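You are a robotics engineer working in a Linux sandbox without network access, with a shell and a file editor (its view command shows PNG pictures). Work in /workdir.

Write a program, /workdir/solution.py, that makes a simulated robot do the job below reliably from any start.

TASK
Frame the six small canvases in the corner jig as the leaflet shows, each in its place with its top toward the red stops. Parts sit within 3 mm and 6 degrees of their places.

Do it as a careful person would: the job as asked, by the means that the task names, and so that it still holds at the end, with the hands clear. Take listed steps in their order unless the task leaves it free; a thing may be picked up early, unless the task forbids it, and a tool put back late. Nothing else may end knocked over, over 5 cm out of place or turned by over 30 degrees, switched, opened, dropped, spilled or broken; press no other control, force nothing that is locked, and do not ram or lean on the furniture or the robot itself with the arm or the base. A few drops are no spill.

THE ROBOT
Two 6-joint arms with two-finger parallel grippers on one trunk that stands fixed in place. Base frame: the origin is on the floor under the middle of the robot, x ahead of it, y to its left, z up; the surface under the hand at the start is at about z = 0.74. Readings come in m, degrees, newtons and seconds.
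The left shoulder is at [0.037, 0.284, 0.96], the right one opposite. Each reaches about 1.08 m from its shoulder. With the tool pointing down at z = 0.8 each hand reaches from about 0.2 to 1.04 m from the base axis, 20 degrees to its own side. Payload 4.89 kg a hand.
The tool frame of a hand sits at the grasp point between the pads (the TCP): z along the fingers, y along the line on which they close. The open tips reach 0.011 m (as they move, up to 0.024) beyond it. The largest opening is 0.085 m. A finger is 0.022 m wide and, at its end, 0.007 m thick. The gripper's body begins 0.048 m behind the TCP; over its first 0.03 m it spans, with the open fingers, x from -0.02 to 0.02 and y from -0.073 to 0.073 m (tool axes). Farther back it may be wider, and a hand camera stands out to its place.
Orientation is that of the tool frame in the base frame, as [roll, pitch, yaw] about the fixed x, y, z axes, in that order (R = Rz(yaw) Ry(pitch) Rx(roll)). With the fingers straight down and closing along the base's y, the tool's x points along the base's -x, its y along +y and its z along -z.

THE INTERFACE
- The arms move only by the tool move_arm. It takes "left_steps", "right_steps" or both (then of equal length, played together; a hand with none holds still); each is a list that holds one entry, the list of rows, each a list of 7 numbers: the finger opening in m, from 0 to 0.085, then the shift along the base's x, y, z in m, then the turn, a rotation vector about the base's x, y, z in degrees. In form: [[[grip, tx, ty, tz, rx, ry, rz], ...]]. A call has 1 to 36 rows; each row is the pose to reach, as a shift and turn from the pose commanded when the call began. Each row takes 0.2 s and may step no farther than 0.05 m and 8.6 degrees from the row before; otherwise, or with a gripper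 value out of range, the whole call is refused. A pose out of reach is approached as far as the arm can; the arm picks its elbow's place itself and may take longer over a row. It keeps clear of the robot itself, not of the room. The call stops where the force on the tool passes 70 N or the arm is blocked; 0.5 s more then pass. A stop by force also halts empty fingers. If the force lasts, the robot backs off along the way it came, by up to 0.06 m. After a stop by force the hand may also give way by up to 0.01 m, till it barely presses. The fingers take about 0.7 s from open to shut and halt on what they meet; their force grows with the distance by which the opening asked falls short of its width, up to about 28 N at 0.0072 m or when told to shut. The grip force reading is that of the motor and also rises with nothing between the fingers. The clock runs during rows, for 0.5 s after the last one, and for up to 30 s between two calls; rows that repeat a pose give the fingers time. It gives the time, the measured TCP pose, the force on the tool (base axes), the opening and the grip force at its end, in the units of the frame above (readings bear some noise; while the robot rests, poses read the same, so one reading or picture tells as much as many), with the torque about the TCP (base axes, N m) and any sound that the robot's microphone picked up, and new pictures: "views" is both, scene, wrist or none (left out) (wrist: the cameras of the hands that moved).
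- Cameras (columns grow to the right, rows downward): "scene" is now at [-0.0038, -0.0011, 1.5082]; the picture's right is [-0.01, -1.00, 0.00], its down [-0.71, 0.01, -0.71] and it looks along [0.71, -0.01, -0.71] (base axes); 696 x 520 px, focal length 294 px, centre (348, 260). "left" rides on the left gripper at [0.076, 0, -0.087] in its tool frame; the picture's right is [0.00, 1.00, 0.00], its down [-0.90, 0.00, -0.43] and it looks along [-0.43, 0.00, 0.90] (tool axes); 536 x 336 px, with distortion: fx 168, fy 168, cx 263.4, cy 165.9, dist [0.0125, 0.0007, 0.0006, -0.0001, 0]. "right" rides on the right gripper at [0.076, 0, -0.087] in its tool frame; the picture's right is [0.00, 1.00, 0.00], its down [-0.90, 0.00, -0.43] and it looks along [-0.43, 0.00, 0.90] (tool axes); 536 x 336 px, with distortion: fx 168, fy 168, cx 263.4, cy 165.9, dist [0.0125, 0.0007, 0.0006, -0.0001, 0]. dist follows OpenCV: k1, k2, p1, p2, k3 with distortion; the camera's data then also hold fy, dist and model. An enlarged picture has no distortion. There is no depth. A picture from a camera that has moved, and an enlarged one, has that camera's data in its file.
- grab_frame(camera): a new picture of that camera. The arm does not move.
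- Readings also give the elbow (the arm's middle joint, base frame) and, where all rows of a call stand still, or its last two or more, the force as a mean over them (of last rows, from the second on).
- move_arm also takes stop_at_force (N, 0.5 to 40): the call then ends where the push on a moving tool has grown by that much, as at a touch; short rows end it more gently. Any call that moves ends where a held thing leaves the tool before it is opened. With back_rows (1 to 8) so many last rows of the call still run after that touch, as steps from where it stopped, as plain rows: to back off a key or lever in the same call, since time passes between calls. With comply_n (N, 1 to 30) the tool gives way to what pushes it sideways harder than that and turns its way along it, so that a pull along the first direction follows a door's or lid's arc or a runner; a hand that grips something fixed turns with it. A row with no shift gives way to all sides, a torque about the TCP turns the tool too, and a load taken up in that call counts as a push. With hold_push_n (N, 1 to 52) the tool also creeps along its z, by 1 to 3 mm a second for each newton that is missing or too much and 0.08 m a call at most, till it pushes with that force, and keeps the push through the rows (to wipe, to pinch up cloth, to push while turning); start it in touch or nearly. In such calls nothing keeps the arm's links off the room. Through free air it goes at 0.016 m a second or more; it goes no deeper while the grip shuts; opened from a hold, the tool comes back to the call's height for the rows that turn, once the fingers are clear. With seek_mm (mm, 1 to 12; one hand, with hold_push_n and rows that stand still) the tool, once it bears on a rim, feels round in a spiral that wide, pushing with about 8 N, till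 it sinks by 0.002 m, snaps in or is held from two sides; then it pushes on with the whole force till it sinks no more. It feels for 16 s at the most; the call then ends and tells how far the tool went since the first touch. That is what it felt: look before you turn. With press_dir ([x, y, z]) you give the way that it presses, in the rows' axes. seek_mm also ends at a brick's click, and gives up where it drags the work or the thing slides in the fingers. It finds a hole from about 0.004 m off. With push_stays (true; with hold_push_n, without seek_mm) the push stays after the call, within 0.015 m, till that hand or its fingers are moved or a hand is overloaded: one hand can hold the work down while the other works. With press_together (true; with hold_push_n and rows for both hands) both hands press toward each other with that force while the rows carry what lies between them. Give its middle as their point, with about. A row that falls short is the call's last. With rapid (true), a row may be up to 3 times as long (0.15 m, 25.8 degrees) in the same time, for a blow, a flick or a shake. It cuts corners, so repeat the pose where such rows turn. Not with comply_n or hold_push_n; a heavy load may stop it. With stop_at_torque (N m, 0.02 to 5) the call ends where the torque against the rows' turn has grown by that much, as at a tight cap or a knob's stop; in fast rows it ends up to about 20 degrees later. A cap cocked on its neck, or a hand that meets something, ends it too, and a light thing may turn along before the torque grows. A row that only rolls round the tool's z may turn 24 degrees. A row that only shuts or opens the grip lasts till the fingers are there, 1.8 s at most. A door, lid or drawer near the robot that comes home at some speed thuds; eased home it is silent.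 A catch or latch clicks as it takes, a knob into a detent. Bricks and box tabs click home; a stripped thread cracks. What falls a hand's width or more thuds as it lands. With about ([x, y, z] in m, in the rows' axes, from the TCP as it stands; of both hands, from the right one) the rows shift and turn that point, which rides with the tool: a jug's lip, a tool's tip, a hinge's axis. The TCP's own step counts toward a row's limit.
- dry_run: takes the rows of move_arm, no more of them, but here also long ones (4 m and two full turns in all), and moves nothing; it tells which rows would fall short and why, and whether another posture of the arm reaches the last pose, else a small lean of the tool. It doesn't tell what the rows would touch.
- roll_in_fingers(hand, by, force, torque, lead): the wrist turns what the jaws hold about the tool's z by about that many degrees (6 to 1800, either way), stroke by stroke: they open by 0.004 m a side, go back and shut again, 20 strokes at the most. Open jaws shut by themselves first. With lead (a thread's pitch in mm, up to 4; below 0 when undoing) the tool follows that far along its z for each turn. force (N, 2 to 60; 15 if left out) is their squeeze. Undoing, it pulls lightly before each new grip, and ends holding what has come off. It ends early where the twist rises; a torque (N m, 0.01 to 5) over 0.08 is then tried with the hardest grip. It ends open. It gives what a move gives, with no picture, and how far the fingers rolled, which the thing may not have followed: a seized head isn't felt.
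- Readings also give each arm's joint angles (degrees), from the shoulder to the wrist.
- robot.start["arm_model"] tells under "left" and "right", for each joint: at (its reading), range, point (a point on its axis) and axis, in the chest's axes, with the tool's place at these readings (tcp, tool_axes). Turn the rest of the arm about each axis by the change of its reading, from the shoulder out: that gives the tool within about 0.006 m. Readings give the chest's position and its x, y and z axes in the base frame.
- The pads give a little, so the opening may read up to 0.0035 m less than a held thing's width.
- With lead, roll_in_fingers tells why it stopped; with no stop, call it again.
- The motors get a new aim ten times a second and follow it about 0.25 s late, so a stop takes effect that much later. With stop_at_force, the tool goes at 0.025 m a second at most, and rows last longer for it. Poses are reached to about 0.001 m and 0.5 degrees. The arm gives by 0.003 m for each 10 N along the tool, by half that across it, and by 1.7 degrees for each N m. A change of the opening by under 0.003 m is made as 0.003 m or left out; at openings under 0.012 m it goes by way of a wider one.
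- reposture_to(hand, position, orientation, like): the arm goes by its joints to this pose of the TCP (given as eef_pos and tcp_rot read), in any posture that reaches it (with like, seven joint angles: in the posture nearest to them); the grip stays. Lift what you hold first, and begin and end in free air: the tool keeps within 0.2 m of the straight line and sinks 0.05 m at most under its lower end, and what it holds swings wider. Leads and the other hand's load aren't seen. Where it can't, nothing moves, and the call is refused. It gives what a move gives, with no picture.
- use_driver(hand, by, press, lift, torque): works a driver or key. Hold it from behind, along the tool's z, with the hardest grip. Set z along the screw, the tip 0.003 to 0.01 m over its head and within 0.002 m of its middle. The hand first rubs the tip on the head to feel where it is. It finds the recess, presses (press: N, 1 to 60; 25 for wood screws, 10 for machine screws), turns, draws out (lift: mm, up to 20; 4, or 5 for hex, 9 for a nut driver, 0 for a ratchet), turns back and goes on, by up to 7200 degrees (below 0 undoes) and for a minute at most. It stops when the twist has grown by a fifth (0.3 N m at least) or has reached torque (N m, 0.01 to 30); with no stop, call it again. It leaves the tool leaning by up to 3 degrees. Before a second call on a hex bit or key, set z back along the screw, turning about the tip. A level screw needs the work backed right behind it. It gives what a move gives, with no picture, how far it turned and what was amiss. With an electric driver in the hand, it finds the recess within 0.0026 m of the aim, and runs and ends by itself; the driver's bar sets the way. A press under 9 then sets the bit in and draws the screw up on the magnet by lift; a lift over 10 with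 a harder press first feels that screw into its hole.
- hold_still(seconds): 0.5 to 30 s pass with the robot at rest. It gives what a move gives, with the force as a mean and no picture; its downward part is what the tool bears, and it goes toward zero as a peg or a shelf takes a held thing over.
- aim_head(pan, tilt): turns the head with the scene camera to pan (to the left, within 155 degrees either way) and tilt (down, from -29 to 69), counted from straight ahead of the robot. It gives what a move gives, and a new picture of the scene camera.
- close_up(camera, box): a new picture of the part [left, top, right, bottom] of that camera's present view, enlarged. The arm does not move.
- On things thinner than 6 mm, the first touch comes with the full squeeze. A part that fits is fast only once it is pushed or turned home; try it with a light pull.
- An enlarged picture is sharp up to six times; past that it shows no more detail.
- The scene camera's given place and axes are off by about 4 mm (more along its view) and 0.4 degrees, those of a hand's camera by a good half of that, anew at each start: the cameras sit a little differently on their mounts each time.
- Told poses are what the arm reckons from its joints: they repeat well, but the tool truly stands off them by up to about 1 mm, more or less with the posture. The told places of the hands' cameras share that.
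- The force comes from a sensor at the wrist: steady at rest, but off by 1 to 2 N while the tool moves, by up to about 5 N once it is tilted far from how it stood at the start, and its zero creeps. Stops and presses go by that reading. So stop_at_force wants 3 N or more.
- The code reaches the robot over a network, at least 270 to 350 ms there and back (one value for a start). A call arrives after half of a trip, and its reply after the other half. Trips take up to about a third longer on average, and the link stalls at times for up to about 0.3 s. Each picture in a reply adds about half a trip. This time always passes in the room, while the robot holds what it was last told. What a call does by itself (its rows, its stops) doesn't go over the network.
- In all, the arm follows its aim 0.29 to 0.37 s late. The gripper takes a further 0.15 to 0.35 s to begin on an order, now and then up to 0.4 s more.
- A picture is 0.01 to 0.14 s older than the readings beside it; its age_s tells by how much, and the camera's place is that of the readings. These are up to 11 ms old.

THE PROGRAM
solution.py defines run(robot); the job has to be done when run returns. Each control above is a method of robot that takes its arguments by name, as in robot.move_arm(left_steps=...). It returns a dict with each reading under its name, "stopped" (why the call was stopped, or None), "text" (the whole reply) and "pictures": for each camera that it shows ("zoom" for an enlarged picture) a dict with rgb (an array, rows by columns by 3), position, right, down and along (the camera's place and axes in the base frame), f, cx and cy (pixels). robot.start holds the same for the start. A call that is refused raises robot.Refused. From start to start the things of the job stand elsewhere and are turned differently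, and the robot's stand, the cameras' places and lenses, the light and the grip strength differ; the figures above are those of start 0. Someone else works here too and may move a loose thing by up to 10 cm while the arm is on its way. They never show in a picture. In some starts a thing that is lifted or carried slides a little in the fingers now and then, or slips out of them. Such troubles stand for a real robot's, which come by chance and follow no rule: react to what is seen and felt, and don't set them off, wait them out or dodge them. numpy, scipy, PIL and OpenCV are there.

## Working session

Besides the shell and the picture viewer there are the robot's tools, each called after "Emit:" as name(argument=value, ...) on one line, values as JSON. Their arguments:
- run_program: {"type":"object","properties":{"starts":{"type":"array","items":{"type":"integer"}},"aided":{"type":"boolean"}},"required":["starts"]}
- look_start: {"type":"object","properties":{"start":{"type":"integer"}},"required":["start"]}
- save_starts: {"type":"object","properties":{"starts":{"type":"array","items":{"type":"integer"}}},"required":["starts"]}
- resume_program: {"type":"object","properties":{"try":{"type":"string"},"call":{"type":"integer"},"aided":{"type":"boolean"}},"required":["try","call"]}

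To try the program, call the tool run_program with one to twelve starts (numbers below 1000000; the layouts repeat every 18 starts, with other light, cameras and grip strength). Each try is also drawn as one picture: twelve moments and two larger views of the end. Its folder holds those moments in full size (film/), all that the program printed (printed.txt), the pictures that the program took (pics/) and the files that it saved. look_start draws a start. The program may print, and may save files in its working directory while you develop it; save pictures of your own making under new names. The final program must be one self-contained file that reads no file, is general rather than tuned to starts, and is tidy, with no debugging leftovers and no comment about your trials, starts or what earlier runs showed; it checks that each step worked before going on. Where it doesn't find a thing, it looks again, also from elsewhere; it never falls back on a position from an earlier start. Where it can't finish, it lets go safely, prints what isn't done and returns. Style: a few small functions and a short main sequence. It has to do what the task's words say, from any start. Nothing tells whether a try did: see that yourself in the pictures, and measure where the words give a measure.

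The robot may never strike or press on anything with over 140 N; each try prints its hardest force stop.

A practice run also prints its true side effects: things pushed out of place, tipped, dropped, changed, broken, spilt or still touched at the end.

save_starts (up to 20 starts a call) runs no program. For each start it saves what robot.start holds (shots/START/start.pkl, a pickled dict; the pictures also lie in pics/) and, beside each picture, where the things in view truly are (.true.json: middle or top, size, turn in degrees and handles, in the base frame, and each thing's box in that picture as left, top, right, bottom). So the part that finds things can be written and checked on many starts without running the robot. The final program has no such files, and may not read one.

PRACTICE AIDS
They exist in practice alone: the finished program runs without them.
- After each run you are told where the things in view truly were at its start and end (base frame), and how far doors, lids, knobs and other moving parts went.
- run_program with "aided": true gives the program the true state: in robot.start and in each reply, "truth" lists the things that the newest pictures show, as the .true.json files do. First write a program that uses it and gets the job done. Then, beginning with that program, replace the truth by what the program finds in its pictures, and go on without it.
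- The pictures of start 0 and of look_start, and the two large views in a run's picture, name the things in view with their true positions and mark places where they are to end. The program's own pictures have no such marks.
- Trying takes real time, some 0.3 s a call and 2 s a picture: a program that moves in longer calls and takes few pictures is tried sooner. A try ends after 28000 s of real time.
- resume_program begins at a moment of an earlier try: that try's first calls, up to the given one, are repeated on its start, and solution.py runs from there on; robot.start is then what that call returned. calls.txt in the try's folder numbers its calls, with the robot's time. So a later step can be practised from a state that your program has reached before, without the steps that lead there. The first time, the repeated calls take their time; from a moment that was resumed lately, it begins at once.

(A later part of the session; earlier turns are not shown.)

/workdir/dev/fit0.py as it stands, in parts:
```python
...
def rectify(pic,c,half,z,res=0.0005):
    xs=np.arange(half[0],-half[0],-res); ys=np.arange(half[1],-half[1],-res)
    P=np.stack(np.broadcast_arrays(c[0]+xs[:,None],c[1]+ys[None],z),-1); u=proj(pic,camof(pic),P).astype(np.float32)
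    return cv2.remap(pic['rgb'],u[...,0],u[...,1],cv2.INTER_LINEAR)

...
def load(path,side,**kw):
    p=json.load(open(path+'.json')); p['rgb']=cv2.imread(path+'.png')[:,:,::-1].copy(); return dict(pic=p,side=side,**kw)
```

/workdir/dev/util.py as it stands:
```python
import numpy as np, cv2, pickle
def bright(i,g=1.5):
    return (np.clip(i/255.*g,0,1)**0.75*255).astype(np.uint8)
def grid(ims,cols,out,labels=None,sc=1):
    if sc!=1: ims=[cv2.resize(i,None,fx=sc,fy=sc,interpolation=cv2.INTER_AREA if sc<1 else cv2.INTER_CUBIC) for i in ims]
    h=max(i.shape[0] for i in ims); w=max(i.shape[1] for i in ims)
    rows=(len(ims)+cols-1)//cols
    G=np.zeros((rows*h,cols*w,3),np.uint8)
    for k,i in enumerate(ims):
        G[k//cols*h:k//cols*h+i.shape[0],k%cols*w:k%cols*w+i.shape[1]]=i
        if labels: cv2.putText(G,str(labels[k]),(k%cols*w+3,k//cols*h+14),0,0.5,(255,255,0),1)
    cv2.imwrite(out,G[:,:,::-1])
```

Emit:
run_program(starts=[0,1,2,3,4,5,6,7,8], aided=true)

```text
start 0: the program ran to its end; ended at 10 s after 9 calls; force stops 0; side effects: none; picture: runs/006_start0/film.png
truly, at the start (base frame, m): long frame bar middle [0.71, 0.083, 0.752], turned 7.0 degrees; short frame bar middle [0.673, 0.181, 0.752], turned 174.0 degrees; long frame bar middle [0.689, -0.301, 0.752], turned 0.0 degrees; short frame bar middle [0.681, -0.373, 0.752], turned 176.0 degrees; bow tie key middle [0.615, -0.209, 0.747], turned 29.0 degrees; bow tie key middle [0.993, -0.44, 0.747], turned -18.0 degrees; bow tie key middle [0.823, 0.147, 0.747], turned -176.0 degrees; bow tie key middle [0.88, 0.119, 0.747], turned -103.0 degrees; mounting batten middle [0.696, 0.382, 0.748], turned 143.0 degrees; mounting batten middle [0.717, -0.462, 0.748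], turned 11.0 degrees; dandelion canvas middle [0.946, -0.51, 0.751], turned -99.0 degrees; zebra canvas middle [0.881, -0.336, 0.748], turned -103.0 degrees; ladybird canvas middle [0.976, 0.234, 0.751], turned -10.0 degrees; leopard canvas middle [0.939, 0.361, 0.748], turned 149.0 degrees; ginkgo canvas middle [0.895, -0.432, 0.748], turned -87.0 degrees; knot canvas middle [0.867, 0.262, 0.75], turned 72.0 degrees
truly, at the end (base frame, m): long frame bar middle [0.71, 0.083, 0.752], turned 7.0 degrees; short frame bar middle [0.673, 0.181, 0.752], turned 174.0 degrees; long frame bar middle [0.689, -0.301, 0.752], turned 0.0 degrees; short frame bar middle [0.681, -0.373, 0.752], turned 176.0 degrees; bow tie key middle [0.615, -0.209, 0.747], turned 29.0 degrees; bow tie key middle [0.993, -0.44, 0.747], turned -18.0 degrees; bow tie key middle [0.823, 0.147, 0.747], turned -176.0 degrees; bow tie key middle [0.88, 0.119, 0.747], turned -103.0 degrees; mounting batten middle [0.696, 0.382, 0.748], turned 143.0 degrees; mounting batten middle [0.717, -0.462, 0.748], turned 11.0 degrees; dandelion canvas middle [0.946, -0.51, 0.751], turned -99.0 degrees; zebra canvas middle [0.881, -0.336, 0.748], turned -103.0 degrees; ladybird canvas middle [0.976, 0.234, 0.751], turned -10.0 degrees; leopard canvas middle [0.939, 0.361, 0.748], turned 149.0 degrees; ginkgo canvas middle [0.895, -0.432, 0.748], turned -87.0 degrees; knot canvas middle [0.867, 0.262, 0.75], turned 72.0 degrees

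start 1: the program ran to its end; ended at 10 s after 9 calls; force stops 0; side effects: none; picture: runs/006_start1/film.png
truly, at the start (base frame, m): long frame bar middle [0.555, -0.007, 0.752], turned 0.0 degrees; short frame bar middle [0.571, 0.062, 0.752], turned 4.0 degrees; long frame bar middle [0.565, -0.398, 0.752], turned 0.0 degrees; short frame bar middle [0.549, -0.481, 0.752], turned 2.0 degrees; bow tie key middle [0.459, -0.352, 0.747], turned -156.0 degrees; bow tie key middle [0.707, -0.536, 0.747], turned 43.0 degrees; bow tie key middle [0.447, 0.231, 0.747], turned -123.0 degrees; bow tie key middle [0.522, 0.134, 0.747], turned -49.0 degrees; mounting batten middle [0.722, 0.22, 0.748], turned 70.0 degrees; mounting batten middle [0.548, -0.56, 0.748], turned -4.0 degrees; dandelion canvas middle [0.657, -0.636, 0.751], turned 92.0 degrees; zebra canvas middle [0.448, -0.282, 0.748], turned 47.0 degrees; ladybird canvas middle [0.714, -0.006, 0.751], turned 0.0 degrees; leopard canvas middle [0.514, 0.315, 0.748], turned -174.0 degrees; ginkgo canvas middle [0.866, -0.591, 0.748], turned -131.0 degrees; knot canvas middle [0.845, 0.089, 0.75], turned 4.0 degrees
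truly, at the end (base frame, m): long frame bar middle [0.555, -0.007, 0.752], turned 0.0 degrees; short frame bar middle [0.571, 0.062, 0.752], turned 4.0 degrees; long frame bar middle [0.565, -0.398, 0.752], turned 0.0 degrees; short frame bar middle [0.549, -0.481, 0.752], turned 2.0 degrees; bow tie key middle [0.459, -0.352, 0.747], turned -156.0 degrees; bow tie key middle [0.707, -0.536, 0.747], turned 43.0 degrees; bow tie key middle [0.447, 0.231, 0.747], turned -123.0 degrees; bow tie key middle [0.522, 0.134, 0.747], turned -49.0 degrees; mounting batten middle [0.722, 0.22, 0.748], turned 70.0 degrees; mounting batten middle [0.548, -0.56, 0.748], turned -4.0 degrees; dandelion canvas middle [0.657, -0.636, 0.751], turned 92.0 degrees; zebra canvas middle [0.448, -0.282, 0.748], turned 47.0 degrees; ladybird canvas middle [0.714, -0.006, 0.751], turned 0.0 degrees; leopard canvas middle [0.514, 0.315, 0.748], turned -174.0 degrees; ginkgo canvas middle [0.866, -0.591, 0.748], turned -131.0 degrees; knot canvas middle [0.845, 0.089, 0.75], turned 4.0 degrees

start 2: the program ran to its end; ended at 10 s after 9 calls; force stops 0; side effects: none; picture: runs/006_start2/film.png
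truly, at the start (base frame, m): long frame bar middle [0.562, -0.066, 0.752], turned 89.0 degrees; short frame bar middle [0.67, 0.168, 0.752], turned -72.0 degrees; long frame bar middle [0.657, -0.303, 0.752], turned -4.0 degrees; short frame bar middle [0.665, -0.371, 0.752], turned 0.0 degrees; bow tie key middle [0.886, -0.52, 0.747], turned -138.0 degrees; bow tie key middle [0.748, -0.559, 0.747], turned 51.0 degrees; bow tie key middle [0.662, 0.372, 0.747], turned -26.0 degrees; bow tie key middle [0.706, 0.333, 0.747], turned 108.0 degrees; mounting batten middle [0.876, 0.399, 0.748], turned 11.0 degrees; mounting batten middle [0.664, -0.472, 0.748], turned 6.0 degrees; dandelion canvas middle [0.983, -0.507, 0.751], turned -133.0 degrees; zebra canvas middle [0.853, -0.415, 0.748], turned -144.0 degrees; ladybird canvas middle [0.953, 0.256, 0.751], turned -88.0 degrees; leopard canvas middle [0.795, 0.219, 0.748], turned 29.0 degrees; ginkgo canvas middle [0.982, -0.389, 0.748], turned -14.0 degrees; knot canvas middle [0.793, 0.119, 0.75], turned -112.0 degrees
truly, at the end (base frame, m): long frame bar middle [0.562, -0.066, 0.752], turned 89.0 degrees; short frame bar middle [0.67, 0.168, 0.752], turned -72.0 degrees; long frame bar middle [0.657, -0.303, 0.752], turned -4.0 degrees; short frame bar middle [0.665, -0.371, 0.752], turned 0.0 degrees; bow tie key middle [0.886, -0.52, 0.747], turned -138.0 degrees; bow tie key middle [0.748, -0.559, 0.747], turned 51.0 degrees; bow tie key middle [0.662, 0.372, 0.747], turned -26.0 degrees; bow tie key middle [0.706, 0.333, 0.747], turned 108.0 degrees; mounting batten middle [0.876, 0.399, 0.748], turned 11.0 degrees; mounting batten middle [0.664, -0.472, 0.748], turned 6.0 degrees; dandelion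 canvas middle [0.983, -0.507, 0.751], turned -133.0 degrees; zebra canvas middle [0.853, -0.415, 0.748], turned -144.0 degrees; ladybird canvas middle [0.953, 0.256, 0.751], turned -88.0 degrees; leopard canvas middle [0.795, 0.219, 0.748], turned 29.0 degrees; ginkgo canvas middle [0.982, -0.389, 0.748], turned -14.0 degrees; knot canvas middle [0.793, 0.119, 0.75], turned -112.0 degrees

start 3: the program ran to its end; ended at 10 s after 9 calls; force stops 0; side effects: none; picture: runs/006_start3/film.png
truly, at the start (base frame, m): long frame bar middle [0.73, 0.084, 0.752], turned 5.0 degrees; short frame bar middle [0.699, 0.162, 0.752], turned 4.0 degrees; long frame bar middle [0.716, -0.275, 0.752], turned 6.0 degrees; short frame bar middle [0.674, -0.375, 0.752], turned -3.0 degrees; bow tie key middle [0.863, -0.306, 0.747], turned -116.0 degrees; bow tie key middle [0.995, 0.187, 0.747], turned -13.0 degrees; bow tie key middle [0.597, 0.234, 0.747], turned 22.0 degrees; mounting batten middle [0.695, 0.325, 0.748], turned 83.0 degrees; mounting batten middle [0.701, -0.461, 0.748], turned 2.0 degrees; dandelion canvas middle [0.739, -0.54, 0.751], turned -98.0 degrees; zebra canvas middle [0.888, -0.388, 0.748], turned 3.0 degrees; ladybird canvas middle [1.038, 0.264, 0.751], turned -145.0 degrees; leopard canvas middle [0.898, 0.21, 0.748], turned 27.0 degrees; ginkgo canvas middle [1.045, -0.442, 0.748], turned 146.0 degrees; knot canvas middle [0.804, 0.377, 0.75], turned 154.0 degrees; teal t-shirt middle [0.722, 0.624, 0.766], its own corners (two of the hem, then the upper outer ends) [[0.74, 0.616, 0.741], [0.706, 0.675, 0.741], [0.684, 0.711, 0.745], [0.788, 0.551, 0.741]], the middle of its top edge [0.722, 0.739, 0.741], 24%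 lying open
truly, at the end (base frame, m): long frame bar middle [0.73, 0.084, 0.752], turned 5.0 degrees; short frame bar middle [0.699, 0.162, 0.752], turned 4.0 degrees; long frame bar middle [0.716, -0.275, 0.752], turned 6.0 degrees; short frame bar middle [0.674, -0.375, 0.752], turned -3.0 degrees; bow tie key middle [0.863, -0.306, 0.747], turned -116.0 degrees; bow tie key middle [0.995, 0.187, 0.747], turned -13.0 degrees; bow tie key middle [0.597, 0.234, 0.747], turned 22.0 degrees; mounting batten middle [0.695, 0.325, 0.748], turned 83.0 degrees; mounting batten middle [0.701, -0.461, 0.748], turned 2.0 degrees; dandelion canvas middle [0.739, -0.54, 0.751], turned -98.0 degrees; zebra canvas middle [0.888, -0.388, 0.748], turned 3.0 degrees; ladybird canvas middle [1.038, 0.264, 0.751], turned -145.0 degrees; leopard canvas middle [0.898, 0.21, 0.748], turned 27.0 degrees; ginkgo canvas middle [1.045, -0.442, 0.748], turned 146.0 degrees; knot canvas middle [0.804, 0.377, 0.75], turned 154.0 degrees

start 4: the program ran to its end; ended at 11 s after 9 calls; force stops 0; side effects: none; picture: runs/006_start4/film.png
truly, at the start (base frame, m): long frame bar middle [0.572, 0.092, 0.752], turned -2.0 degrees; short frame bar middle [0.55, 0.17, 0.752], turned 0.0 degrees; long frame bar middle [0.559, -0.285, 0.752], turned 170.0 degrees; short frame bar middle [0.541, -0.377, 0.752], turned -2.0 degrees; bow tie key middle [0.492, -0.543, 0.747], turned 5.0 degrees; bow tie key middle [0.726, -0.27, 0.747], turned -25.0 degrees; bow tie key middle [0.763, 0.3, 0.747], turned 104.0 degrees; bow tie key middle [0.436, 0.298, 0.747], turned -82.0 degrees; mounting batten middle [0.599, 0.241, 0.748], turned -2.0 degrees; mounting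 batten middle [0.565, -0.45, 0.748], turned 0.0 degrees; dandelion canvas middle [0.836, -0.518, 0.751], turned -118.0 degrees; zebra canvas middle [0.727, -0.378, 0.748], turned 100.0 degrees; ladybird canvas middle [0.788, 0.213, 0.751], turned 24.0 degrees; leopard canvas middle [0.54, 0.415, 0.748], turned -144.0 degrees; ginkgo canvas middle [0.733, -0.479, 0.748], turned 114.0 degrees; knot canvas middle [0.674, 0.385, 0.75], turned -104.0 degrees
truly, at the end (base frame, m): long frame bar middle [0.572, 0.092, 0.752], turned -2.0 degrees; short frame bar middle [0.55, 0.17, 0.752], turned 0.0 degrees; long frame bar middle [0.559, -0.285, 0.752], turned 170.0 degrees; short frame bar middle [0.541, -0.377, 0.752], turned -2.0 degrees; bow tie key middle [0.492, -0.543, 0.747], turned 5.0 degrees; bow tie key middle [0.726, -0.27, 0.747], turned -25.0 degrees; bow tie key middle [0.763, 0.3, 0.747], turned 104.0 degrees; bow tie key middle [0.436, 0.298, 0.747], turned -82.0 degrees; mounting batten middle [0.599, 0.241, 0.748], turned -2.0 degrees; mounting batten middle [0.565, -0.45, 0.748], turned 0.0 degrees; dandelion canvas middle [0.836, -0.518, 0.751], turned -118.0 degrees; zebra canvas middle [0.727, -0.378, 0.748], turned 100.0 degrees; ladybird canvas middle [0.788, 0.213, 0.751], turned 24.0 degrees; leopard canvas middle [0.54, 0.415, 0.748], turned -144.0 degrees; ginkgo canvas middle [0.733, -0.479, 0.748], turned 114.0 degrees; knot canvas middle [0.674, 0.385, 0.75], turned -104.0 degrees

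start 5: the program ran to its end; ended at 10 s after 9 calls; force stops 0; side effects: none; picture: runs/006_start5/film.png
truly, at the start (base frame, m): long frame bar middle [0.697, 0.039, 0.752], turned 8.0 degrees; short frame bar middle [0.804, 0.159, 0.752], turned 6.0 degrees; long frame bar middle [0.711, -0.353, 0.752], turned -2.0 degrees; short frame bar middle [0.73, -0.417, 0.752], turned 0.0 degrees; bow tie key middle [0.649, -0.592, 0.747], turned -59.0 degrees; bow tie key middle [0.742, -0.578, 0.747], turned -160.0 degrees; bow tie key middle [0.966, 0.124, 0.747], turned 45.0 degrees; bow tie key middle [0.815, 0.228, 0.747], turned -13.0 degrees; mounting batten middle [0.728, 0.376, 0.748], turned 9.0 degrees; mounting batten middle [0.741, -0.517, 0.748], turned 3.0 degrees; dandelion canvas middle [1.028, -0.512, 0.751], turned 179.0 degrees; zebra canvas middle [0.938, -0.415, 0.748], turned -84.0 degrees; ladybird canvas middle [0.638, 0.148, 0.751], turned -123.0 degrees; leopard canvas middle [0.898, 0.293, 0.748], turned -32.0 degrees; ginkgo canvas middle [0.905, -0.537, 0.748], turned -60.0 degrees; knot canvas middle [0.888, 0.068, 0.75], turned -70.0 degrees
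truly, at the end (base frame, m): long frame bar middle [0.697, 0.039, 0.752], turned 8.0 degrees; short frame bar middle [0.804, 0.159, 0.752], turned 6.0 degrees; long frame bar middle [0.711, -0.353, 0.752], turned -2.0 degrees; short frame bar middle [0.73, -0.417, 0.752], turned 0.0 degrees; bow tie key middle [0.649, -0.592, 0.747], turned -59.0 degrees; bow tie key middle [0.742, -0.578, 0.747], turned -160.0 degrees; bow tie key middle [0.966, 0.124, 0.747], turned 45.0 degrees; bow tie key middle [0.815, 0.228, 0.747], turned -13.0 degrees; mounting batten middle [0.728, 0.376, 0.748], turned 9.0 degrees; mounting batten middle [0.741, -0.517, 0.748], turned 3.0 degrees; dandelion canvas middle [1.028, -0.512, 0.751], turned 179.0 degrees; zebra canvas middle [0.938, -0.415, 0.748], turned -84.0 degrees; ladybird canvas middle [0.638, 0.148, 0.751], turned -123.0 degrees; leopard canvas middle [0.898, 0.293, 0.748], turned -32.0 degrees; ginkgo canvas middle [0.905, -0.537, 0.748], turned -60.0 degrees; knot canvas middle [0.888, 0.068, 0.75], turned -70.0 degrees

start 6: the program ran to its end; ended at 11 s after 9 calls; force stops 0; side effects: none; picture: runs/006_start6/film.png
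truly, at the start (base frame, m): long frame bar middle [0.643, 0.08, 0.752], turned -2.0 degrees; short frame bar middle [0.625, 0.155, 0.752], turned 175.0 degrees; long frame bar middle [0.666, -0.275, 0.752], turned 2.0 degrees; short frame bar middle [0.662, -0.369, 0.752], turned -10.0 degrees; bow tie key middle [0.629, -0.561, 0.747], turned 121.0 degrees; bow tie key middle [0.992, -0.457, 0.747], turned 165.0 degrees; bow tie key middle [0.55, -0.07, 0.747], turned -108.0 degrees; bow tie key middle [0.677, 0.365, 0.747], turned 144.0 degrees; mounting batten middle [0.798, 0.398, 0.748], turned 61.0 degrees; mounting batten middle [0.678, -0.475, 0.748], turned 1.0 degrees; dandelion canvas middle [0.978, -0.389, 0.751], turned 55.0 degrees; zebra canvas middle [0.864, -0.353, 0.748], turned -102.0 degrees; ladybird canvas middle [0.862, 0.214, 0.751], turned -85.0 degrees; leopard canvas middle [0.994, 0.25, 0.748], turned -52.0 degrees; ginkgo canvas middle [0.842, -0.441, 0.748], turned -90.0 degrees; knot canvas middle [0.656, 0.241, 0.75], turned -83.0 degrees
truly, at the end (base frame, m): long frame bar middle [0.643, 0.08, 0.752], turned -2.0 degrees; short frame bar middle [0.625, 0.155, 0.752], turned 175.0 degrees; long frame bar middle [0.666, -0.275, 0.752], turned 2.0 degrees; short frame bar middle [0.662, -0.369, 0.752], turned -10.0 degrees; bow tie key middle [0.629, -0.561, 0.747], turned 121.0 degrees; bow tie key middle [0.992, -0.457, 0.747], turned 165.0 degrees; bow tie key middle [0.55, -0.07, 0.747], turned -108.0 degrees; bow tie key middle [0.677, 0.365, 0.747], turned 144.0 degrees; mounting batten middle [0.798, 0.398, 0.748], turned 61.0 degrees; mounting batten middle [0.678, -0.475, 0.748], turned 1.0 degrees; dandelion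 canvas middle [0.978, -0.389, 0.751], turned 55.0 degrees; zebra canvas middle [0.864, -0.353, 0.748], turned -102.0 degrees; ladybird canvas middle [0.862, 0.214, 0.751], turned -85.0 degrees; leopard canvas middle [0.994, 0.25, 0.748], turned -52.0 degrees; ginkgo canvas middle [0.842, -0.441, 0.748], turned -90.0 degrees; knot canvas middle [0.656, 0.241, 0.75], turned -83.0 degrees

start 7: the program ran to its end; ended at 10 s after 9 calls; force stops 0; side effects: none; picture: runs/006_start7/film.png
truly, at the start (base frame, m): long frame bar middle [0.591, 0.089, 0.752], turned 1.0 degrees; short frame bar middle [0.569, 0.316, 0.752], turned -153.0 degrees; long frame bar middle [0.627, -0.325, 0.752], turned 1.0 degrees; short frame bar middle [0.624, -0.423, 0.752], turned -1.0 degrees; bow tie key middle [0.647, -0.584, 0.747], turned -86.0 degrees; bow tie key middle [0.812, -0.592, 0.747], turned 34.0 degrees; bow tie key middle [0.693, -0.006, 0.747], turned -6.0 degrees; bow tie key middle [0.751, 0.144, 0.747], turned 27.0 degrees; mounting batten middle [0.586, 0.173, 0.748], turned 10.0 degrees; mounting batten middle [0.625, -0.51, 0.748], turned 8.0 degrees; dandelion canvas middle [0.805, -0.478, 0.751], turned -1.0 degrees; zebra canvas middle [0.784, -0.392, 0.748], turned -89.0 degrees; ladybird canvas middle [0.877, 0.127, 0.751], turned 83.0 degrees; leopard canvas middle [0.81, 0.273, 0.748], turned 138.0 degrees; ginkgo canvas middle [0.958, -0.469, 0.748], turned -145.0 degrees; knot canvas middle [0.863, 0.387, 0.75], turned -89.0 degrees
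truly, at the end (base frame, m): long frame bar middle [0.591, 0.089, 0.752], turned 1.0 degrees; short frame bar middle [0.569, 0.316, 0.752], turned -153.0 degrees; long frame bar middle [0.627, -0.325, 0.752], turned 1.0 degrees; short frame bar middle [0.624, -0.423, 0.752], turned -1.0 degrees; bow tie key middle [0.647, -0.584, 0.747], turned -86.0 degrees; bow tie key middle [0.812, -0.592, 0.747], turned 34.0 degrees; bow tie key middle [0.693, -0.006, 0.747], turned -6.0 degrees; bow tie key middle [0.751, 0.144, 0.747], turned 27.0 degrees; mounting batten middle [0.586, 0.173, 0.748], turned 10.0 degrees; mounting batten middle [0.625, -0.51, 0.748], turned 8.0 degrees; dandelion canvas middle [0.805, -0.478, 0.751], turned -1.0 degrees; zebra canvas middle [0.784, -0.392, 0.748], turned -89.0 degrees; ladybird canvas middle [0.877, 0.127, 0.751], turned 83.0 degrees; leopard canvas middle [0.81, 0.273, 0.748], turned 138.0 degrees; ginkgo canvas middle [0.958, -0.469, 0.748], turned -145.0 degrees; knot canvas middle [0.863, 0.387, 0.75], turned -89.0 degrees

start 8: the program ran to its end; ended at 10 s after 9 calls; force stops 0; side effects: none; picture: runs/006_start8/film.png
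truly, at the start (base frame, m): long frame bar middle [0.656, 0.084, 0.752], turned 3.0 degrees; short frame bar middle [0.626, 0.433, 0.752], turned -13.0 degrees; long frame bar middle [0.712, -0.287, 0.752], turned 10.0 degrees; short frame bar middle [0.665, -0.372, 0.752], turned -3.0 degrees; bow tie key middle [0.546, -0.266, 0.747], turned -13.0 degrees; bow tie key middle [0.876, 0.203, 0.747], turned -144.0 degrees; bow tie key middle [0.601, 0.153, 0.747], turned 79.0 degrees; mounting batten middle [0.636, 0.263, 0.748], turned 8.0 degrees; mounting batten middle [0.677, -0.442, 0.748], turned -1.0 degrees; dandelion canvas middle [0.919, -0.513, 0.751], turned -92.0 degrees; zebra canvas middle [0.922, -0.401, 0.748], turned 174.0 degrees; ladybird canvas middle [0.967, 0.175, 0.751], turned -12.0 degrees; leopard canvas middle [0.838, 0.332, 0.748], turned 91.0 degrees; ginkgo canvas middle [0.686, -0.527, 0.748], turned 136.0 degrees; knot canvas middle [0.751, 0.157, 0.75], turned -94.0 degrees
truly, at the end (base frame, m): long frame bar middle [0.656, 0.084, 0.752], turned 3.0 degrees; short frame bar middle [0.626, 0.433, 0.752], turned -13.0 degrees; long frame bar middle [0.712, -0.287, 0.752], turned 10.0 degrees; short frame bar middle [0.665, -0.372, 0.752], turned -3.0 degrees; bow tie key middle [0.82, -0.508, 0.747], turned -99.0 degrees; bow tie key middle [0.546, -0.266, 0.747], turned -13.0 degrees; bow tie key middle [0.876, 0.203, 0.747], turned -144.0 degrees; bow tie key middle [0.601, 0.153, 0.747], turned 79.0 degrees; mounting batten middle [0.636, 0.263, 0.748], turned 8.0 degrees; mounting batten middle [0.677, -0.442, 0.748], turned -1.0 degrees; dandelion canvas middle [0.919, -0.513, 0.751], turned -92.0 degrees; zebra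 canvas middle [0.922, -0.401, 0.748], turned 174.0 degrees; ladybird canvas middle [0.967, 0.175, 0.751], turned -12.0 degrees; leopard canvas middle [0.838, 0.332, 0.748], turned 91.0 degrees; ginkgo canvas middle [0.686, -0.527, 0.748], turned 136.0 degrees; knot canvas middle [0.751, 0.157, 0.75], turned -94.0 degrees
```

Emit:
run_program(starts=[9,10,11,12,13,14,15,16,17], aided=true)

```text
start 9: the program ran to its end; ended at 10 s after 9 calls; force stops 0; side effects: none; picture: runs/007_start9/film.png
truly, at the start (base frame, m): long frame bar middle [0.7, 0.09, 0.752], turned -4.0 degrees; short frame bar middle [0.69, 0.161, 0.752], turned -1.0 degrees; long frame bar middle [0.693, -0.304, 0.752], turned 2.0 degrees; short frame bar middle [0.72, -0.379, 0.752], turned -2.0 degrees; bow tie key middle [0.688, -0.522, 0.747], turned 112.0 degrees; bow tie key middle [0.799, -0.546, 0.747], turned 157.0 degrees; bow tie key middle [0.854, 0.345, 0.747], turned -66.0 degrees; bow tie key middle [0.603, 0.361, 0.747], turned 174.0 degrees; mounting batten middle [0.71, 0.245, 0.748], turned -2.0 degrees; mounting batten middle [0.713, -0.463, 0.748], turned -2.0 degrees; dandelion canvas middle [1.046, -0.507, 0.751], turned -89.0 degrees; zebra canvas middle [0.878, -0.502, 0.748], turned -144.0 degrees; ladybird canvas middle [1.012, 0.209, 0.751], turned -86.0 degrees; leopard canvas middle [0.711, 0.353, 0.748], turned -68.0 degrees; ginkgo canvas middle [0.881, -0.318, 0.748], turned 12.0 degrees; knot canvas middle [0.874, 0.083, 0.75], turned -8.0 degrees
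truly, at the end (base frame, m): long frame bar middle [0.7, 0.09, 0.752], turned -4.0 degrees; short frame bar middle [0.69, 0.161, 0.752], turned -1.0 degrees; long frame bar middle [0.693, -0.304, 0.752], turned 2.0 degrees; short frame bar middle [0.72, -0.379, 0.752], turned -2.0 degrees; bow tie key middle [0.688, -0.522, 0.747], turned 112.0 degrees; bow tie key middle [0.799, -0.546, 0.747], turned 157.0 degrees; bow tie key middle [0.854, 0.345, 0.747], turned -66.0 degrees; bow tie key middle [0.603, 0.361, 0.747], turned 174.0 degrees; mounting batten middle [0.71, 0.245, 0.748], turned -2.0 degrees; mounting batten middle [0.713, -0.463, 0.748], turned -2.0 degrees; dandelion canvas middle [1.046, -0.507, 0.751], turned -89.0 degrees; zebra canvas middle [0.878, -0.502, 0.748], turned -144.0 degrees; ladybird canvas middle [1.012, 0.209, 0.751], turned -86.0 degrees; leopard canvas middle [0.711, 0.353, 0.748], turned -68.0 degrees; ginkgo canvas middle [0.881, -0.318, 0.748], turned 12.0 degrees; knot canvas middle [0.874, 0.083, 0.75], turned -8.0 degrees

start 10: the program ran to its end; ended at 11 s after 9 calls; force stops 0; side effects: none; picture: runs/007_start10/film.png
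truly, at the start (base frame, m): long frame bar middle [0.673, 0.074, 0.752], turned 1.0 degrees; short frame bar middle [0.878, 0.303, 0.752], turned -65.0 degrees; long frame bar middle [0.668, -0.277, 0.752], turned 2.0 degrees; short frame bar middle [0.63, -0.37, 0.752], turned 2.0 degrees; bow tie key middle [0.576, -0.196, 0.747], turned -176.0 degrees; bow tie key middle [0.526, -0.3, 0.747], turned 107.0 degrees; bow tie key middle [0.781, 0.222, 0.747], turned -112.0 degrees; bow tie key middle [0.585, 0.152, 0.747], turned 147.0 degrees; mounting batten middle [0.636, 0.284, 0.748], turned 4.0 degrees; mounting batten middle [0.649, -0.523, 0.748], turned 1.0 degrees; dandelion canvas middle [0.888, -0.332, 0.751], turned -3.0 degrees; zebra canvas middle [0.841, -0.443, 0.748], turned -169.0 degrees; ladybird canvas middle [0.738, 0.381, 0.751], turned -107.0 degrees; leopard canvas middle [0.645, 0.402, 0.748], turned -24.0 degrees; ginkgo canvas middle [0.996, -0.361, 0.748], turned -41.0 degrees; knot canvas middle [0.696, 0.188, 0.75], turned -107.0 degrees
truly, at the end (base frame, m): long frame bar middle [0.673, 0.074, 0.752], turned 1.0 degrees; short frame bar middle [0.878, 0.303, 0.752], turned -65.0 degrees; long frame bar middle [0.668, -0.277, 0.752], turned 2.0 degrees; short frame bar middle [0.63, -0.37, 0.752], turned 2.0 degrees; bow tie key middle [0.576, -0.196, 0.747], turned -176.0 degrees; bow tie key middle [0.526, -0.3, 0.747], turned 107.0 degrees; bow tie key middle [0.781, 0.222, 0.747], turned -112.0 degrees; bow tie key middle [0.585, 0.152, 0.747], turned 147.0 degrees; mounting batten middle [0.636, 0.284, 0.748], turned 4.0 degrees; mounting batten middle [0.649, -0.523, 0.748], turned 1.0 degrees; dandelion canvas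 middle [0.888, -0.332, 0.751], turned -3.0 degrees; zebra canvas middle [0.841, -0.443, 0.748], turned -169.0 degrees; ladybird canvas middle [0.738, 0.381, 0.751], turned -107.0 degrees; leopard canvas middle [0.645, 0.402, 0.748], turned -24.0 degrees; ginkgo canvas middle [0.996, -0.361, 0.748], turned -41.0 degrees; knot canvas middle [0.696, 0.188, 0.75], turned -107.0 degrees

start 11: the program ran to its end; ended at 10 s after 9 calls; force stops 0; side effects: none; picture: runs/007_start11/film.png
truly, at the start (base frame, m): long frame bar middle [0.66, 0.09, 0.752], turned -1.0 degrees; short frame bar middle [0.684, 0.159, 0.752], turned 1.0 degrees; long frame bar middle [0.659, -0.307, 0.752], turned 1.0 degrees; short frame bar middle [0.665, -0.371, 0.752], turned 0.0 degrees; bow tie key middle [0.856, -0.465, 0.747], turned -162.0 degrees; bow tie key middle [0.834, -0.298, 0.747], turned 38.0 degrees; bow tie key middle [0.989, 0.331, 0.747], turned -19.0 degrees; bow tie key middle [0.698, 0.304, 0.747], turned -49.0 degrees; mounting batten middle [0.648, 0.236, 0.748], turned 4.0 degrees; mounting batten middle [0.63, -0.483, 0.748], turned -1.0 degrees; dandelion canvas middle [0.788, -0.529, 0.751], turned -25.0 degrees; zebra canvas middle [0.838, -0.358, 0.748], turned -87.0 degrees; ladybird canvas middle [0.72, 0.377, 0.751], turned 50.0 degrees; leopard canvas middle [0.893, 0.259, 0.748], turned 60.0 degrees; ginkgo canvas middle [0.95, -0.431, 0.748], turned -44.0 degrees; knot canvas middle [0.843, 0.173, 0.75], turned -89.0 degrees
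truly, at the end (base frame, m): long frame bar middle [0.66, 0.09, 0.752], turned -1.0 degrees; short frame bar middle [0.684, 0.159, 0.752], turned 1.0 degrees; long frame bar middle [0.659, -0.307, 0.752], turned 1.0 degrees; short frame bar middle [0.665, -0.371, 0.752], turned 0.0 degrees; bow tie key middle [0.856, -0.465, 0.747], turned -162.0 degrees; bow tie key middle [0.834, -0.298, 0.747], turned 38.0 degrees; bow tie key middle [0.989, 0.331, 0.747], turned -19.0 degrees; bow tie key middle [0.698, 0.304, 0.747], turned -49.0 degrees; mounting batten middle [0.648, 0.236, 0.748], turned 4.0 degrees; mounting batten middle [0.63, -0.483, 0.748], turned -1.0 degrees; dandelion canvas middle [0.788, -0.529, 0.751], turned -25.0 degrees; zebra canvas middle [0.838, -0.358, 0.748], turned -87.0 degrees; ladybird canvas middle [0.72, 0.377, 0.751], turned 50.0 degrees; leopard canvas middle [0.893, 0.259, 0.748], turned 60.0 degrees; ginkgo canvas middle [0.95, -0.431, 0.748], turned -44.0 degrees; knot canvas middle [0.843, 0.173, 0.75], turned -89.0 degrees

start 12: the program ran to its end; ended at 10 s after 9 calls; force stops 0; side effects: none; picture: runs/007_start12/film.png
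truly, at the start (base frame, m): long frame bar middle [0.77, 0.087, 0.752], turned -1.0 degrees; short frame bar middle [0.717, 0.185, 0.752], turned 4.0 degrees; long frame bar middle [0.603, -0.183, 0.752], turned 93.0 degrees; short frame bar middle [0.747, -0.303, 0.752], turned 28.0 degrees; bow tie key middle [0.745, -0.537, 0.747], turned -96.0 degrees; bow tie key middle [0.591, -0.543, 0.747], turned -162.0 degrees; bow tie key middle [0.791, 0.264, 0.747], turned 75.0 degrees; bow tie key middle [0.932, 0.184, 0.747], turned 130.0 degrees; mounting batten middle [0.634, 0.378, 0.748], turned -79.0 degrees; mounting batten middle [0.74, -0.421, 0.748], turned 3.0 degrees; dandelion canvas middle [0.85, -0.515, 0.751], turned -140.0 degrees; zebra canvas middle [0.899, -0.345, 0.748], turned -93.0 degrees; ladybird canvas middle [0.892, 0.249, 0.751], turned 74.0 degrees; leopard canvas middle [0.918, 0.346, 0.748], turned -26.0 degrees; ginkgo canvas middle [0.989, -0.414, 0.748], turned -90.0 degrees; knot canvas middle [0.803, 0.397, 0.75], turned -65.0 degrees
truly, at the end (base frame, m): long frame bar middle [0.77, 0.087, 0.752], turned -1.0 degrees; short frame bar middle [0.717, 0.185, 0.752], turned 4.0 degrees; long frame bar middle [0.603, -0.183, 0.752], turned 93.0 degrees; short frame bar middle [0.747, -0.303, 0.752], turned 28.0 degrees; bow tie key middle [0.745, -0.537, 0.747], turned -96.0 degrees; bow tie key middle [0.591, -0.543, 0.747], turned -162.0 degrees; bow tie key middle [0.791, 0.264, 0.747], turned 75.0 degrees; bow tie key middle [0.932, 0.184, 0.747], turned 130.0 degrees; mounting batten middle [0.634, 0.378, 0.748], turned -79.0 degrees; mounting batten middle [0.74, -0.421, 0.748], turned 3.0 degrees; dandelion canvas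 middle [0.85, -0.515, 0.751], turned -140.0 degrees; zebra canvas middle [0.899, -0.345, 0.748], turned -93.0 degrees; ladybird canvas middle [0.892, 0.249, 0.751], turned 74.0 degrees; leopard canvas middle [0.918, 0.346, 0.748], turned -26.0 degrees; ginkgo canvas middle [0.989, -0.414, 0.748], turned -90.0 degrees; knot canvas middle [0.803, 0.397, 0.75], turned -65.0 degrees

start 13: the program ran to its end; ended at 10 s after 9 calls; force stops 0; side effects: none; picture: runs/007_start13/film.png
truly, at the start (base frame, m): long frame bar middle [0.703, 0.08, 0.752], turned -4.0 degrees; short frame bar middle [0.583, -0.138, 0.752], turned -88.0 degrees; long frame bar middle [0.718, -0.337, 0.752], turned -7.0 degrees; short frame bar middle [0.703, -0.433, 0.752], turned 2.0 degrees; bow tie key middle [0.798, -0.611, 0.747], turned -170.0 degrees; bow tie key middle [1.089, -0.467, 0.747], turned -162.0 degrees; bow tie key middle [0.92, 0.271, 0.747], turned 115.0 degrees; bow tie key middle [0.819, 0.277, 0.747], turned -85.0 degrees; mounting batten middle [0.736, 0.199, 0.748], turned 5.0 degrees; mounting batten middle [0.741, -0.519, 0.748], turned -5.0 degrees; dandelion canvas middle [0.905, -0.566, 0.751], turned -85.0 degrees; zebra canvas middle [1.007, -0.492, 0.748], turned 42.0 degrees; ladybird canvas middle [0.983, 0.125, 0.751], turned 40.0 degrees; leopard canvas middle [0.718, 0.304, 0.748], turned 108.0 degrees; ginkgo canvas middle [0.874, -0.435, 0.748], turned -106.0 degrees; knot canvas middle [0.885, 0.1, 0.75], turned -95.0 degrees
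truly, at the end (base frame, m): long frame bar middle [0.703, 0.08, 0.752], turned -4.0 degrees; short frame bar middle [0.583, -0.138, 0.752], turned -88.0 degrees; long frame bar middle [0.718, -0.337, 0.752], turned -7.0 degrees; short frame bar middle [0.703, -0.433, 0.752], turned 2.0 degrees; bow tie key middle [0.798, -0.611, 0.747], turned -170.0 degrees; bow tie key middle [0.92, 0.271, 0.747], turned 115.0 degrees; bow tie key middle [0.819, 0.277, 0.747], turned -85.0 degrees; mounting batten middle [0.736, 0.199, 0.748], turned 5.0 degrees; mounting batten middle [0.741, -0.519, 0.748], turned -5.0 degrees; dandelion canvas middle [0.905, -0.566, 0.751], turned -85.0 degrees; zebra canvas middle [1.007, -0.492, 0.748], turned 42.0 degrees; ladybird canvas middle [0.983, 0.125, 0.751], turned 40.0 degrees; leopard canvas middle [0.718, 0.304, 0.748], turned 108.0 degrees; ginkgo canvas middle [0.874, -0.435, 0.748], turned -106.0 degrees; knot canvas middle [0.885, 0.1, 0.75], turned -95.0 degrees

start 14: the program ran to its end; ended at 11 s after 9 calls; force stops 0; side effects: none; picture: runs/007_start14/film.png
truly, at the start (base frame, m): long frame bar middle [0.552, -0.011, 0.752], turned 1.0 degrees; short frame bar middle [0.565, 0.058, 0.752], turned 1.0 degrees; long frame bar middle [0.546, -0.368, 0.752], turned 0.0 degrees; short frame bar middle [0.556, -0.456, 0.752], turned -4.0 degrees; bow tie key middle [0.706, -0.402, 0.747], turned -16.0 degrees; bow tie key middle [0.424, -0.555, 0.747], turned 139.0 degrees; bow tie key middle [0.849, 0.089, 0.747], turned -28.0 degrees; bow tie key middle [0.548, 0.283, 0.747], turned 172.0 degrees; mounting batten middle [0.548, 0.172, 0.748], turned 17.0 degrees; mounting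 batten middle [0.565, -0.55, 0.748], turned 0.0 degrees; dandelion canvas middle [0.474, -0.637, 0.751], turned 142.0 degrees; zebra canvas middle [0.847, -0.477, 0.748], turned 176.0 degrees; ladybird canvas middle [0.739, 0.146, 0.751], turned 89.0 degrees; leopard canvas middle [0.712, 0.27, 0.748], turned -21.0 degrees; ginkgo canvas middle [0.765, -0.586, 0.748], turned 106.0 degrees; knot canvas middle [0.725, -0.008, 0.75], turned -168.0 degrees
truly, at the end (base frame, m): long frame bar middle [0.552, -0.011, 0.752], turned 1.0 degrees; short frame bar middle [0.565, 0.058, 0.752], turned 1.0 degrees; long frame bar middle [0.546, -0.368, 0.752], turned 0.0 degrees; short frame bar middle [0.556, -0.456, 0.752], turned -4.0 degrees; bow tie key middle [0.706, -0.402, 0.747], turned -16.0 degrees; bow tie key middle [0.424, -0.555, 0.747], turned 139.0 degrees; bow tie key middle [0.849, 0.089, 0.747], turned -28.0 degrees; bow tie key middle [0.548, 0.283, 0.747], turned 172.0 degrees; mounting batten middle [0.548, 0.172, 0.748], turned 17.0 degrees; mounting batten middle [0.565, -0.55, 0.748], turned 0.0 degrees; dandelion canvas middle [0.474, -0.637, 0.751], turned 142.0 degrees; zebra canvas middle [0.847, -0.477, 0.748], turned 176.0 degrees; ladybird canvas middle [0.739, 0.146, 0.751], turned 89.0 degrees; leopard canvas middle [0.712, 0.27, 0.748], turned -21.0 degrees; ginkgo canvas middle [0.765, -0.586, 0.748], turned 106.0 degrees; knot canvas middle [0.725, -0.008, 0.75], turned -168.0 degrees

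start 15: the program ran to its end; ended at 11 s after 9 calls; force stops 0; side effects: none; picture: runs/007_start15/film.png
truly, at the start (base frame, m): long frame bar middle [0.645, 0.066, 0.752], turned 3.0 degrees; short frame bar middle [0.663, 0.149, 0.752], turned -2.0 degrees; long frame bar middle [0.646, -0.303, 0.752], turned -3.0 degrees; short frame bar middle [0.656, -0.379, 0.752], turned -4.0 degrees; bow tie key middle [0.727, -0.516, 0.747], turned -176.0 degrees; bow tie key middle [0.655, -0.511, 0.747], turned -35.0 degrees; bow tie key middle [0.796, 0.098, 0.747], turned 75.0 degrees; bow tie key middle [0.559, 0.303, 0.747], turned 17.0 degrees; mounting batten middle [0.635, 0.236, 0.748], turned -1.0 degrees; mounting batten middle [0.682, -0.455, 0.748], turned 2.0 degrees; dandelion canvas middle [0.815, -0.312, 0.751], turned 2.0 degrees; zebra canvas middle [0.982, -0.413, 0.748], turned 98.0 degrees; ladybird canvas middle [0.662, 0.364, 0.751], turned 96.0 degrees; leopard canvas middle [0.839, 0.301, 0.748], turned 100.0 degrees; ginkgo canvas middle [0.871, -0.395, 0.748], turned -101.0 degrees; knot canvas middle [0.822, 0.181, 0.75], turned -42.0 degrees
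truly, at the end (base frame, m): long frame bar middle [0.645, 0.066, 0.752], turned 3.0 degrees; short frame bar middle [0.663, 0.149, 0.752], turned -2.0 degrees; long frame bar middle [0.646, -0.303, 0.752], turned -3.0 degrees; short frame bar middle [0.656, -0.379, 0.752], turned -4.0 degrees; bow tie key middle [0.727, -0.516, 0.747], turned -176.0 degrees; bow tie key middle [0.655, -0.511, 0.747], turned -35.0 degrees; bow tie key middle [0.796, 0.098, 0.747], turned 75.0 degrees; bow tie key middle [0.559, 0.303, 0.747], turned 17.0 degrees; mounting batten middle [0.635, 0.236, 0.748], turned -1.0 degrees; mounting batten middle [0.682, -0.455, 0.748], turned 2.0 degrees; dandelion canvas middle [0.815, -0.312, 0.751], turned 2.0 degrees; zebra canvas middle [0.982, -0.413, 0.748], turned 98.0 degrees; ladybird canvas middle [0.662, 0.364, 0.751], turned 96.0 degrees; leopard canvas middle [0.839, 0.301, 0.748], turned 100.0 degrees; ginkgo canvas middle [0.871, -0.395, 0.748], turned -101.0 degrees; knot canvas middle [0.822, 0.181, 0.75], turned -42.0 degrees

start 16: the program ran to its end; ended at 10 s after 9 calls; force stops 0; side effects: none; picture: runs/007_start16/film.png
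truly, at the start (base frame, m): long frame bar middle [0.597, -0.043, 0.752], turned -85.0 degrees; short frame bar middle [0.705, 0.139, 0.752], turned -4.0 degrees; long frame bar middle [0.715, -0.305, 0.752], turned -3.0 degrees; short frame bar middle [0.715, -0.371, 0.752], turned 0.0 degrees; bow tie key middle [0.603, -0.243, 0.747], turned 73.0 degrees; bow tie key middle [0.806, -0.554, 0.747], turned 48.0 degrees; bow tie key middle [0.682, 0.329, 0.747], turned -66.0 degrees; bow tie key middle [0.597, 0.289, 0.747], turned 157.0 degrees; mounting batten middle [0.722, 0.436, 0.748], turned -153.0 degrees; mounting batten middle [0.693, -0.452, 0.748], turned 2.0 degrees; dandelion canvas middle [0.982, -0.511, 0.751], turned 30.0 degrees; zebra canvas middle [0.946, -0.339, 0.748], turned -102.0 degrees; ladybird canvas middle [0.788, 0.274, 0.751], turned 73.0 degrees; leopard canvas middle [1.073, 0.365, 0.748], turned 60.0 degrees; ginkgo canvas middle [0.881, -0.434, 0.748], turned -79.0 degrees; knot canvas middle [0.913, 0.269, 0.75], turned -7.0 degrees
truly, at the end (base frame, m): long frame bar middle [0.597, -0.043, 0.752], turned -85.0 degrees; short frame bar middle [0.705, 0.139, 0.752], turned -4.0 degrees; long frame bar middle [0.715, -0.305, 0.752], turned -3.0 degrees; short frame bar middle [0.715, -0.371, 0.752], turned 0.0 degrees; bow tie key middle [0.603, -0.243, 0.747], turned 73.0 degrees; bow tie key middle [0.806, -0.554, 0.747], turned 48.0 degrees; bow tie key middle [0.682, 0.329, 0.747], turned -66.0 degrees; bow tie key middle [0.597, 0.289, 0.747], turned 157.0 degrees; mounting batten middle [0.722, 0.436, 0.748], turned -153.0 degrees; mounting batten middle [0.693, -0.452, 0.748], turned 2.0 degrees; dandelion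 canvas middle [0.982, -0.511, 0.751], turned 30.0 degrees; zebra canvas middle [0.946, -0.339, 0.748], turned -102.0 degrees; ladybird canvas middle [0.788, 0.274, 0.751], turned 73.0 degrees; leopard canvas middle [1.073, 0.365, 0.748], turned 60.0 degrees; ginkgo canvas middle [0.881, -0.434, 0.748], turned -79.0 degrees; knot canvas middle [0.913, 0.269, 0.75], turned -7.0 degrees

start 17: the program ran to its end; ended at 10 s after 9 calls; force stops 0; side effects: none; picture: runs/007_start17/film.png
truly, at the start (base frame, m): long frame bar middle [0.591, 0.079, 0.752], turned 9.0 degrees; short frame bar middle [0.543, 0.178, 0.752], turned 8.0 degrees; long frame bar middle [0.625, -0.291, 0.752], turned 173.0 degrees; short frame bar middle [0.594, -0.367, 0.752], turned 0.0 degrees; bow tie key middle [0.452, -0.491, 0.747], turned 170.0 degrees; bow tie key middle [0.705, -0.536, 0.747], turned -42.0 degrees; bow tie key middle [0.679, 0.278, 0.747], turned 48.0 degrees; bow tie key middle [0.654, 0.328, 0.747], turned -71.0 degrees; mounting batten middle [0.472, 0.376, 0.748], turned 86.0 degrees; mounting batten middle [0.612, -0.445, 0.748], turned 5.0 degrees; dandelion canvas middle [0.802, -0.498, 0.751], turned -70.0 degrees; zebra canvas middle [0.827, -0.392, 0.748], turned -42.0 degrees; ladybird canvas middle [0.758, 0.303, 0.751], turned -54.0 degrees; leopard canvas middle [0.619, 0.422, 0.748], turned 133.0 degrees; ginkgo canvas middle [0.53, -0.54, 0.748], turned -66.0 degrees; knot canvas middle [0.81, 0.197, 0.75], turned 92.0 degrees
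truly, at the end (base frame, m): long frame bar middle [0.591, 0.079, 0.752], turned 9.0 degrees; short frame bar middle [0.543, 0.178, 0.752], turned 8.0 degrees; long frame bar middle [0.625, -0.291, 0.752], turned 173.0 degrees; short frame bar middle [0.594, -0.367, 0.752], turned 0.0 degrees; bow tie key middle [0.452, -0.491, 0.747], turned 170.0 degrees; bow tie key middle [0.705, -0.536, 0.747], turned -42.0 degrees; bow tie key middle [0.679, 0.278, 0.747], turned 48.0 degrees; bow tie key middle [0.654, 0.328, 0.747], turned -71.0 degrees; mounting batten middle [0.472, 0.376, 0.748], turned 86.0 degrees; mounting batten middle [0.612, -0.445, 0.748], turned 5.0 degrees; dandelion canvas middle [0.802, -0.498, 0.751], turned -70.0 degrees; zebra canvas middle [0.827, -0.392, 0.748], turned -42.0 degrees; ladybird canvas middle [0.758, 0.303, 0.751], turned -54.0 degrees; leopard canvas middle [0.619, 0.422, 0.748], turned 133.0 degrees; ginkgo canvas middle [0.53, -0.54, 0.748], turned -66.0 degrees; knot canvas middle [0.81, 0.197, 0.75], turned 92.0 degrees
```

```bash
cd /workdir/dev; cat > data.py <<'EOF'
import pickle, glob, json, numpy as np
def survey(s):
    D=pickle.load(open(glob.glob(f'/workdir/runs/00[67]_start{s}/survey.pkl')[0],'rb'))
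    T={(t['name'],tuple(t['centre'])):t for t in D['truth'] if 'size' in t}
    D['truth']=list(T.values()); return D
EOF
python3 - <<'EOF'
from fit0 import *
from data import *
ims=[]
for s in (0,1,6,10,12,13):
    D=survey(s); out=None
    for p in [D['full']]+D['tiles']:
        im=rectify(p,(0.8,-0.08),(0.5,0.72),0.74,0.002)
        q=dict(p,rgb=np.full_like(p['rgb'],255)); m=rectify(q,(0.8,-0.08),(0.5,0.72),0.74,0.002)[...,0]==255
        out=im if out is None else np.where(m[...,None],im,out)
    ims.append(bright(out,1.2))
grid(ims,2,'g.png',(0,1,6,10,12,13))
EOF
```

```text
(no output)
```

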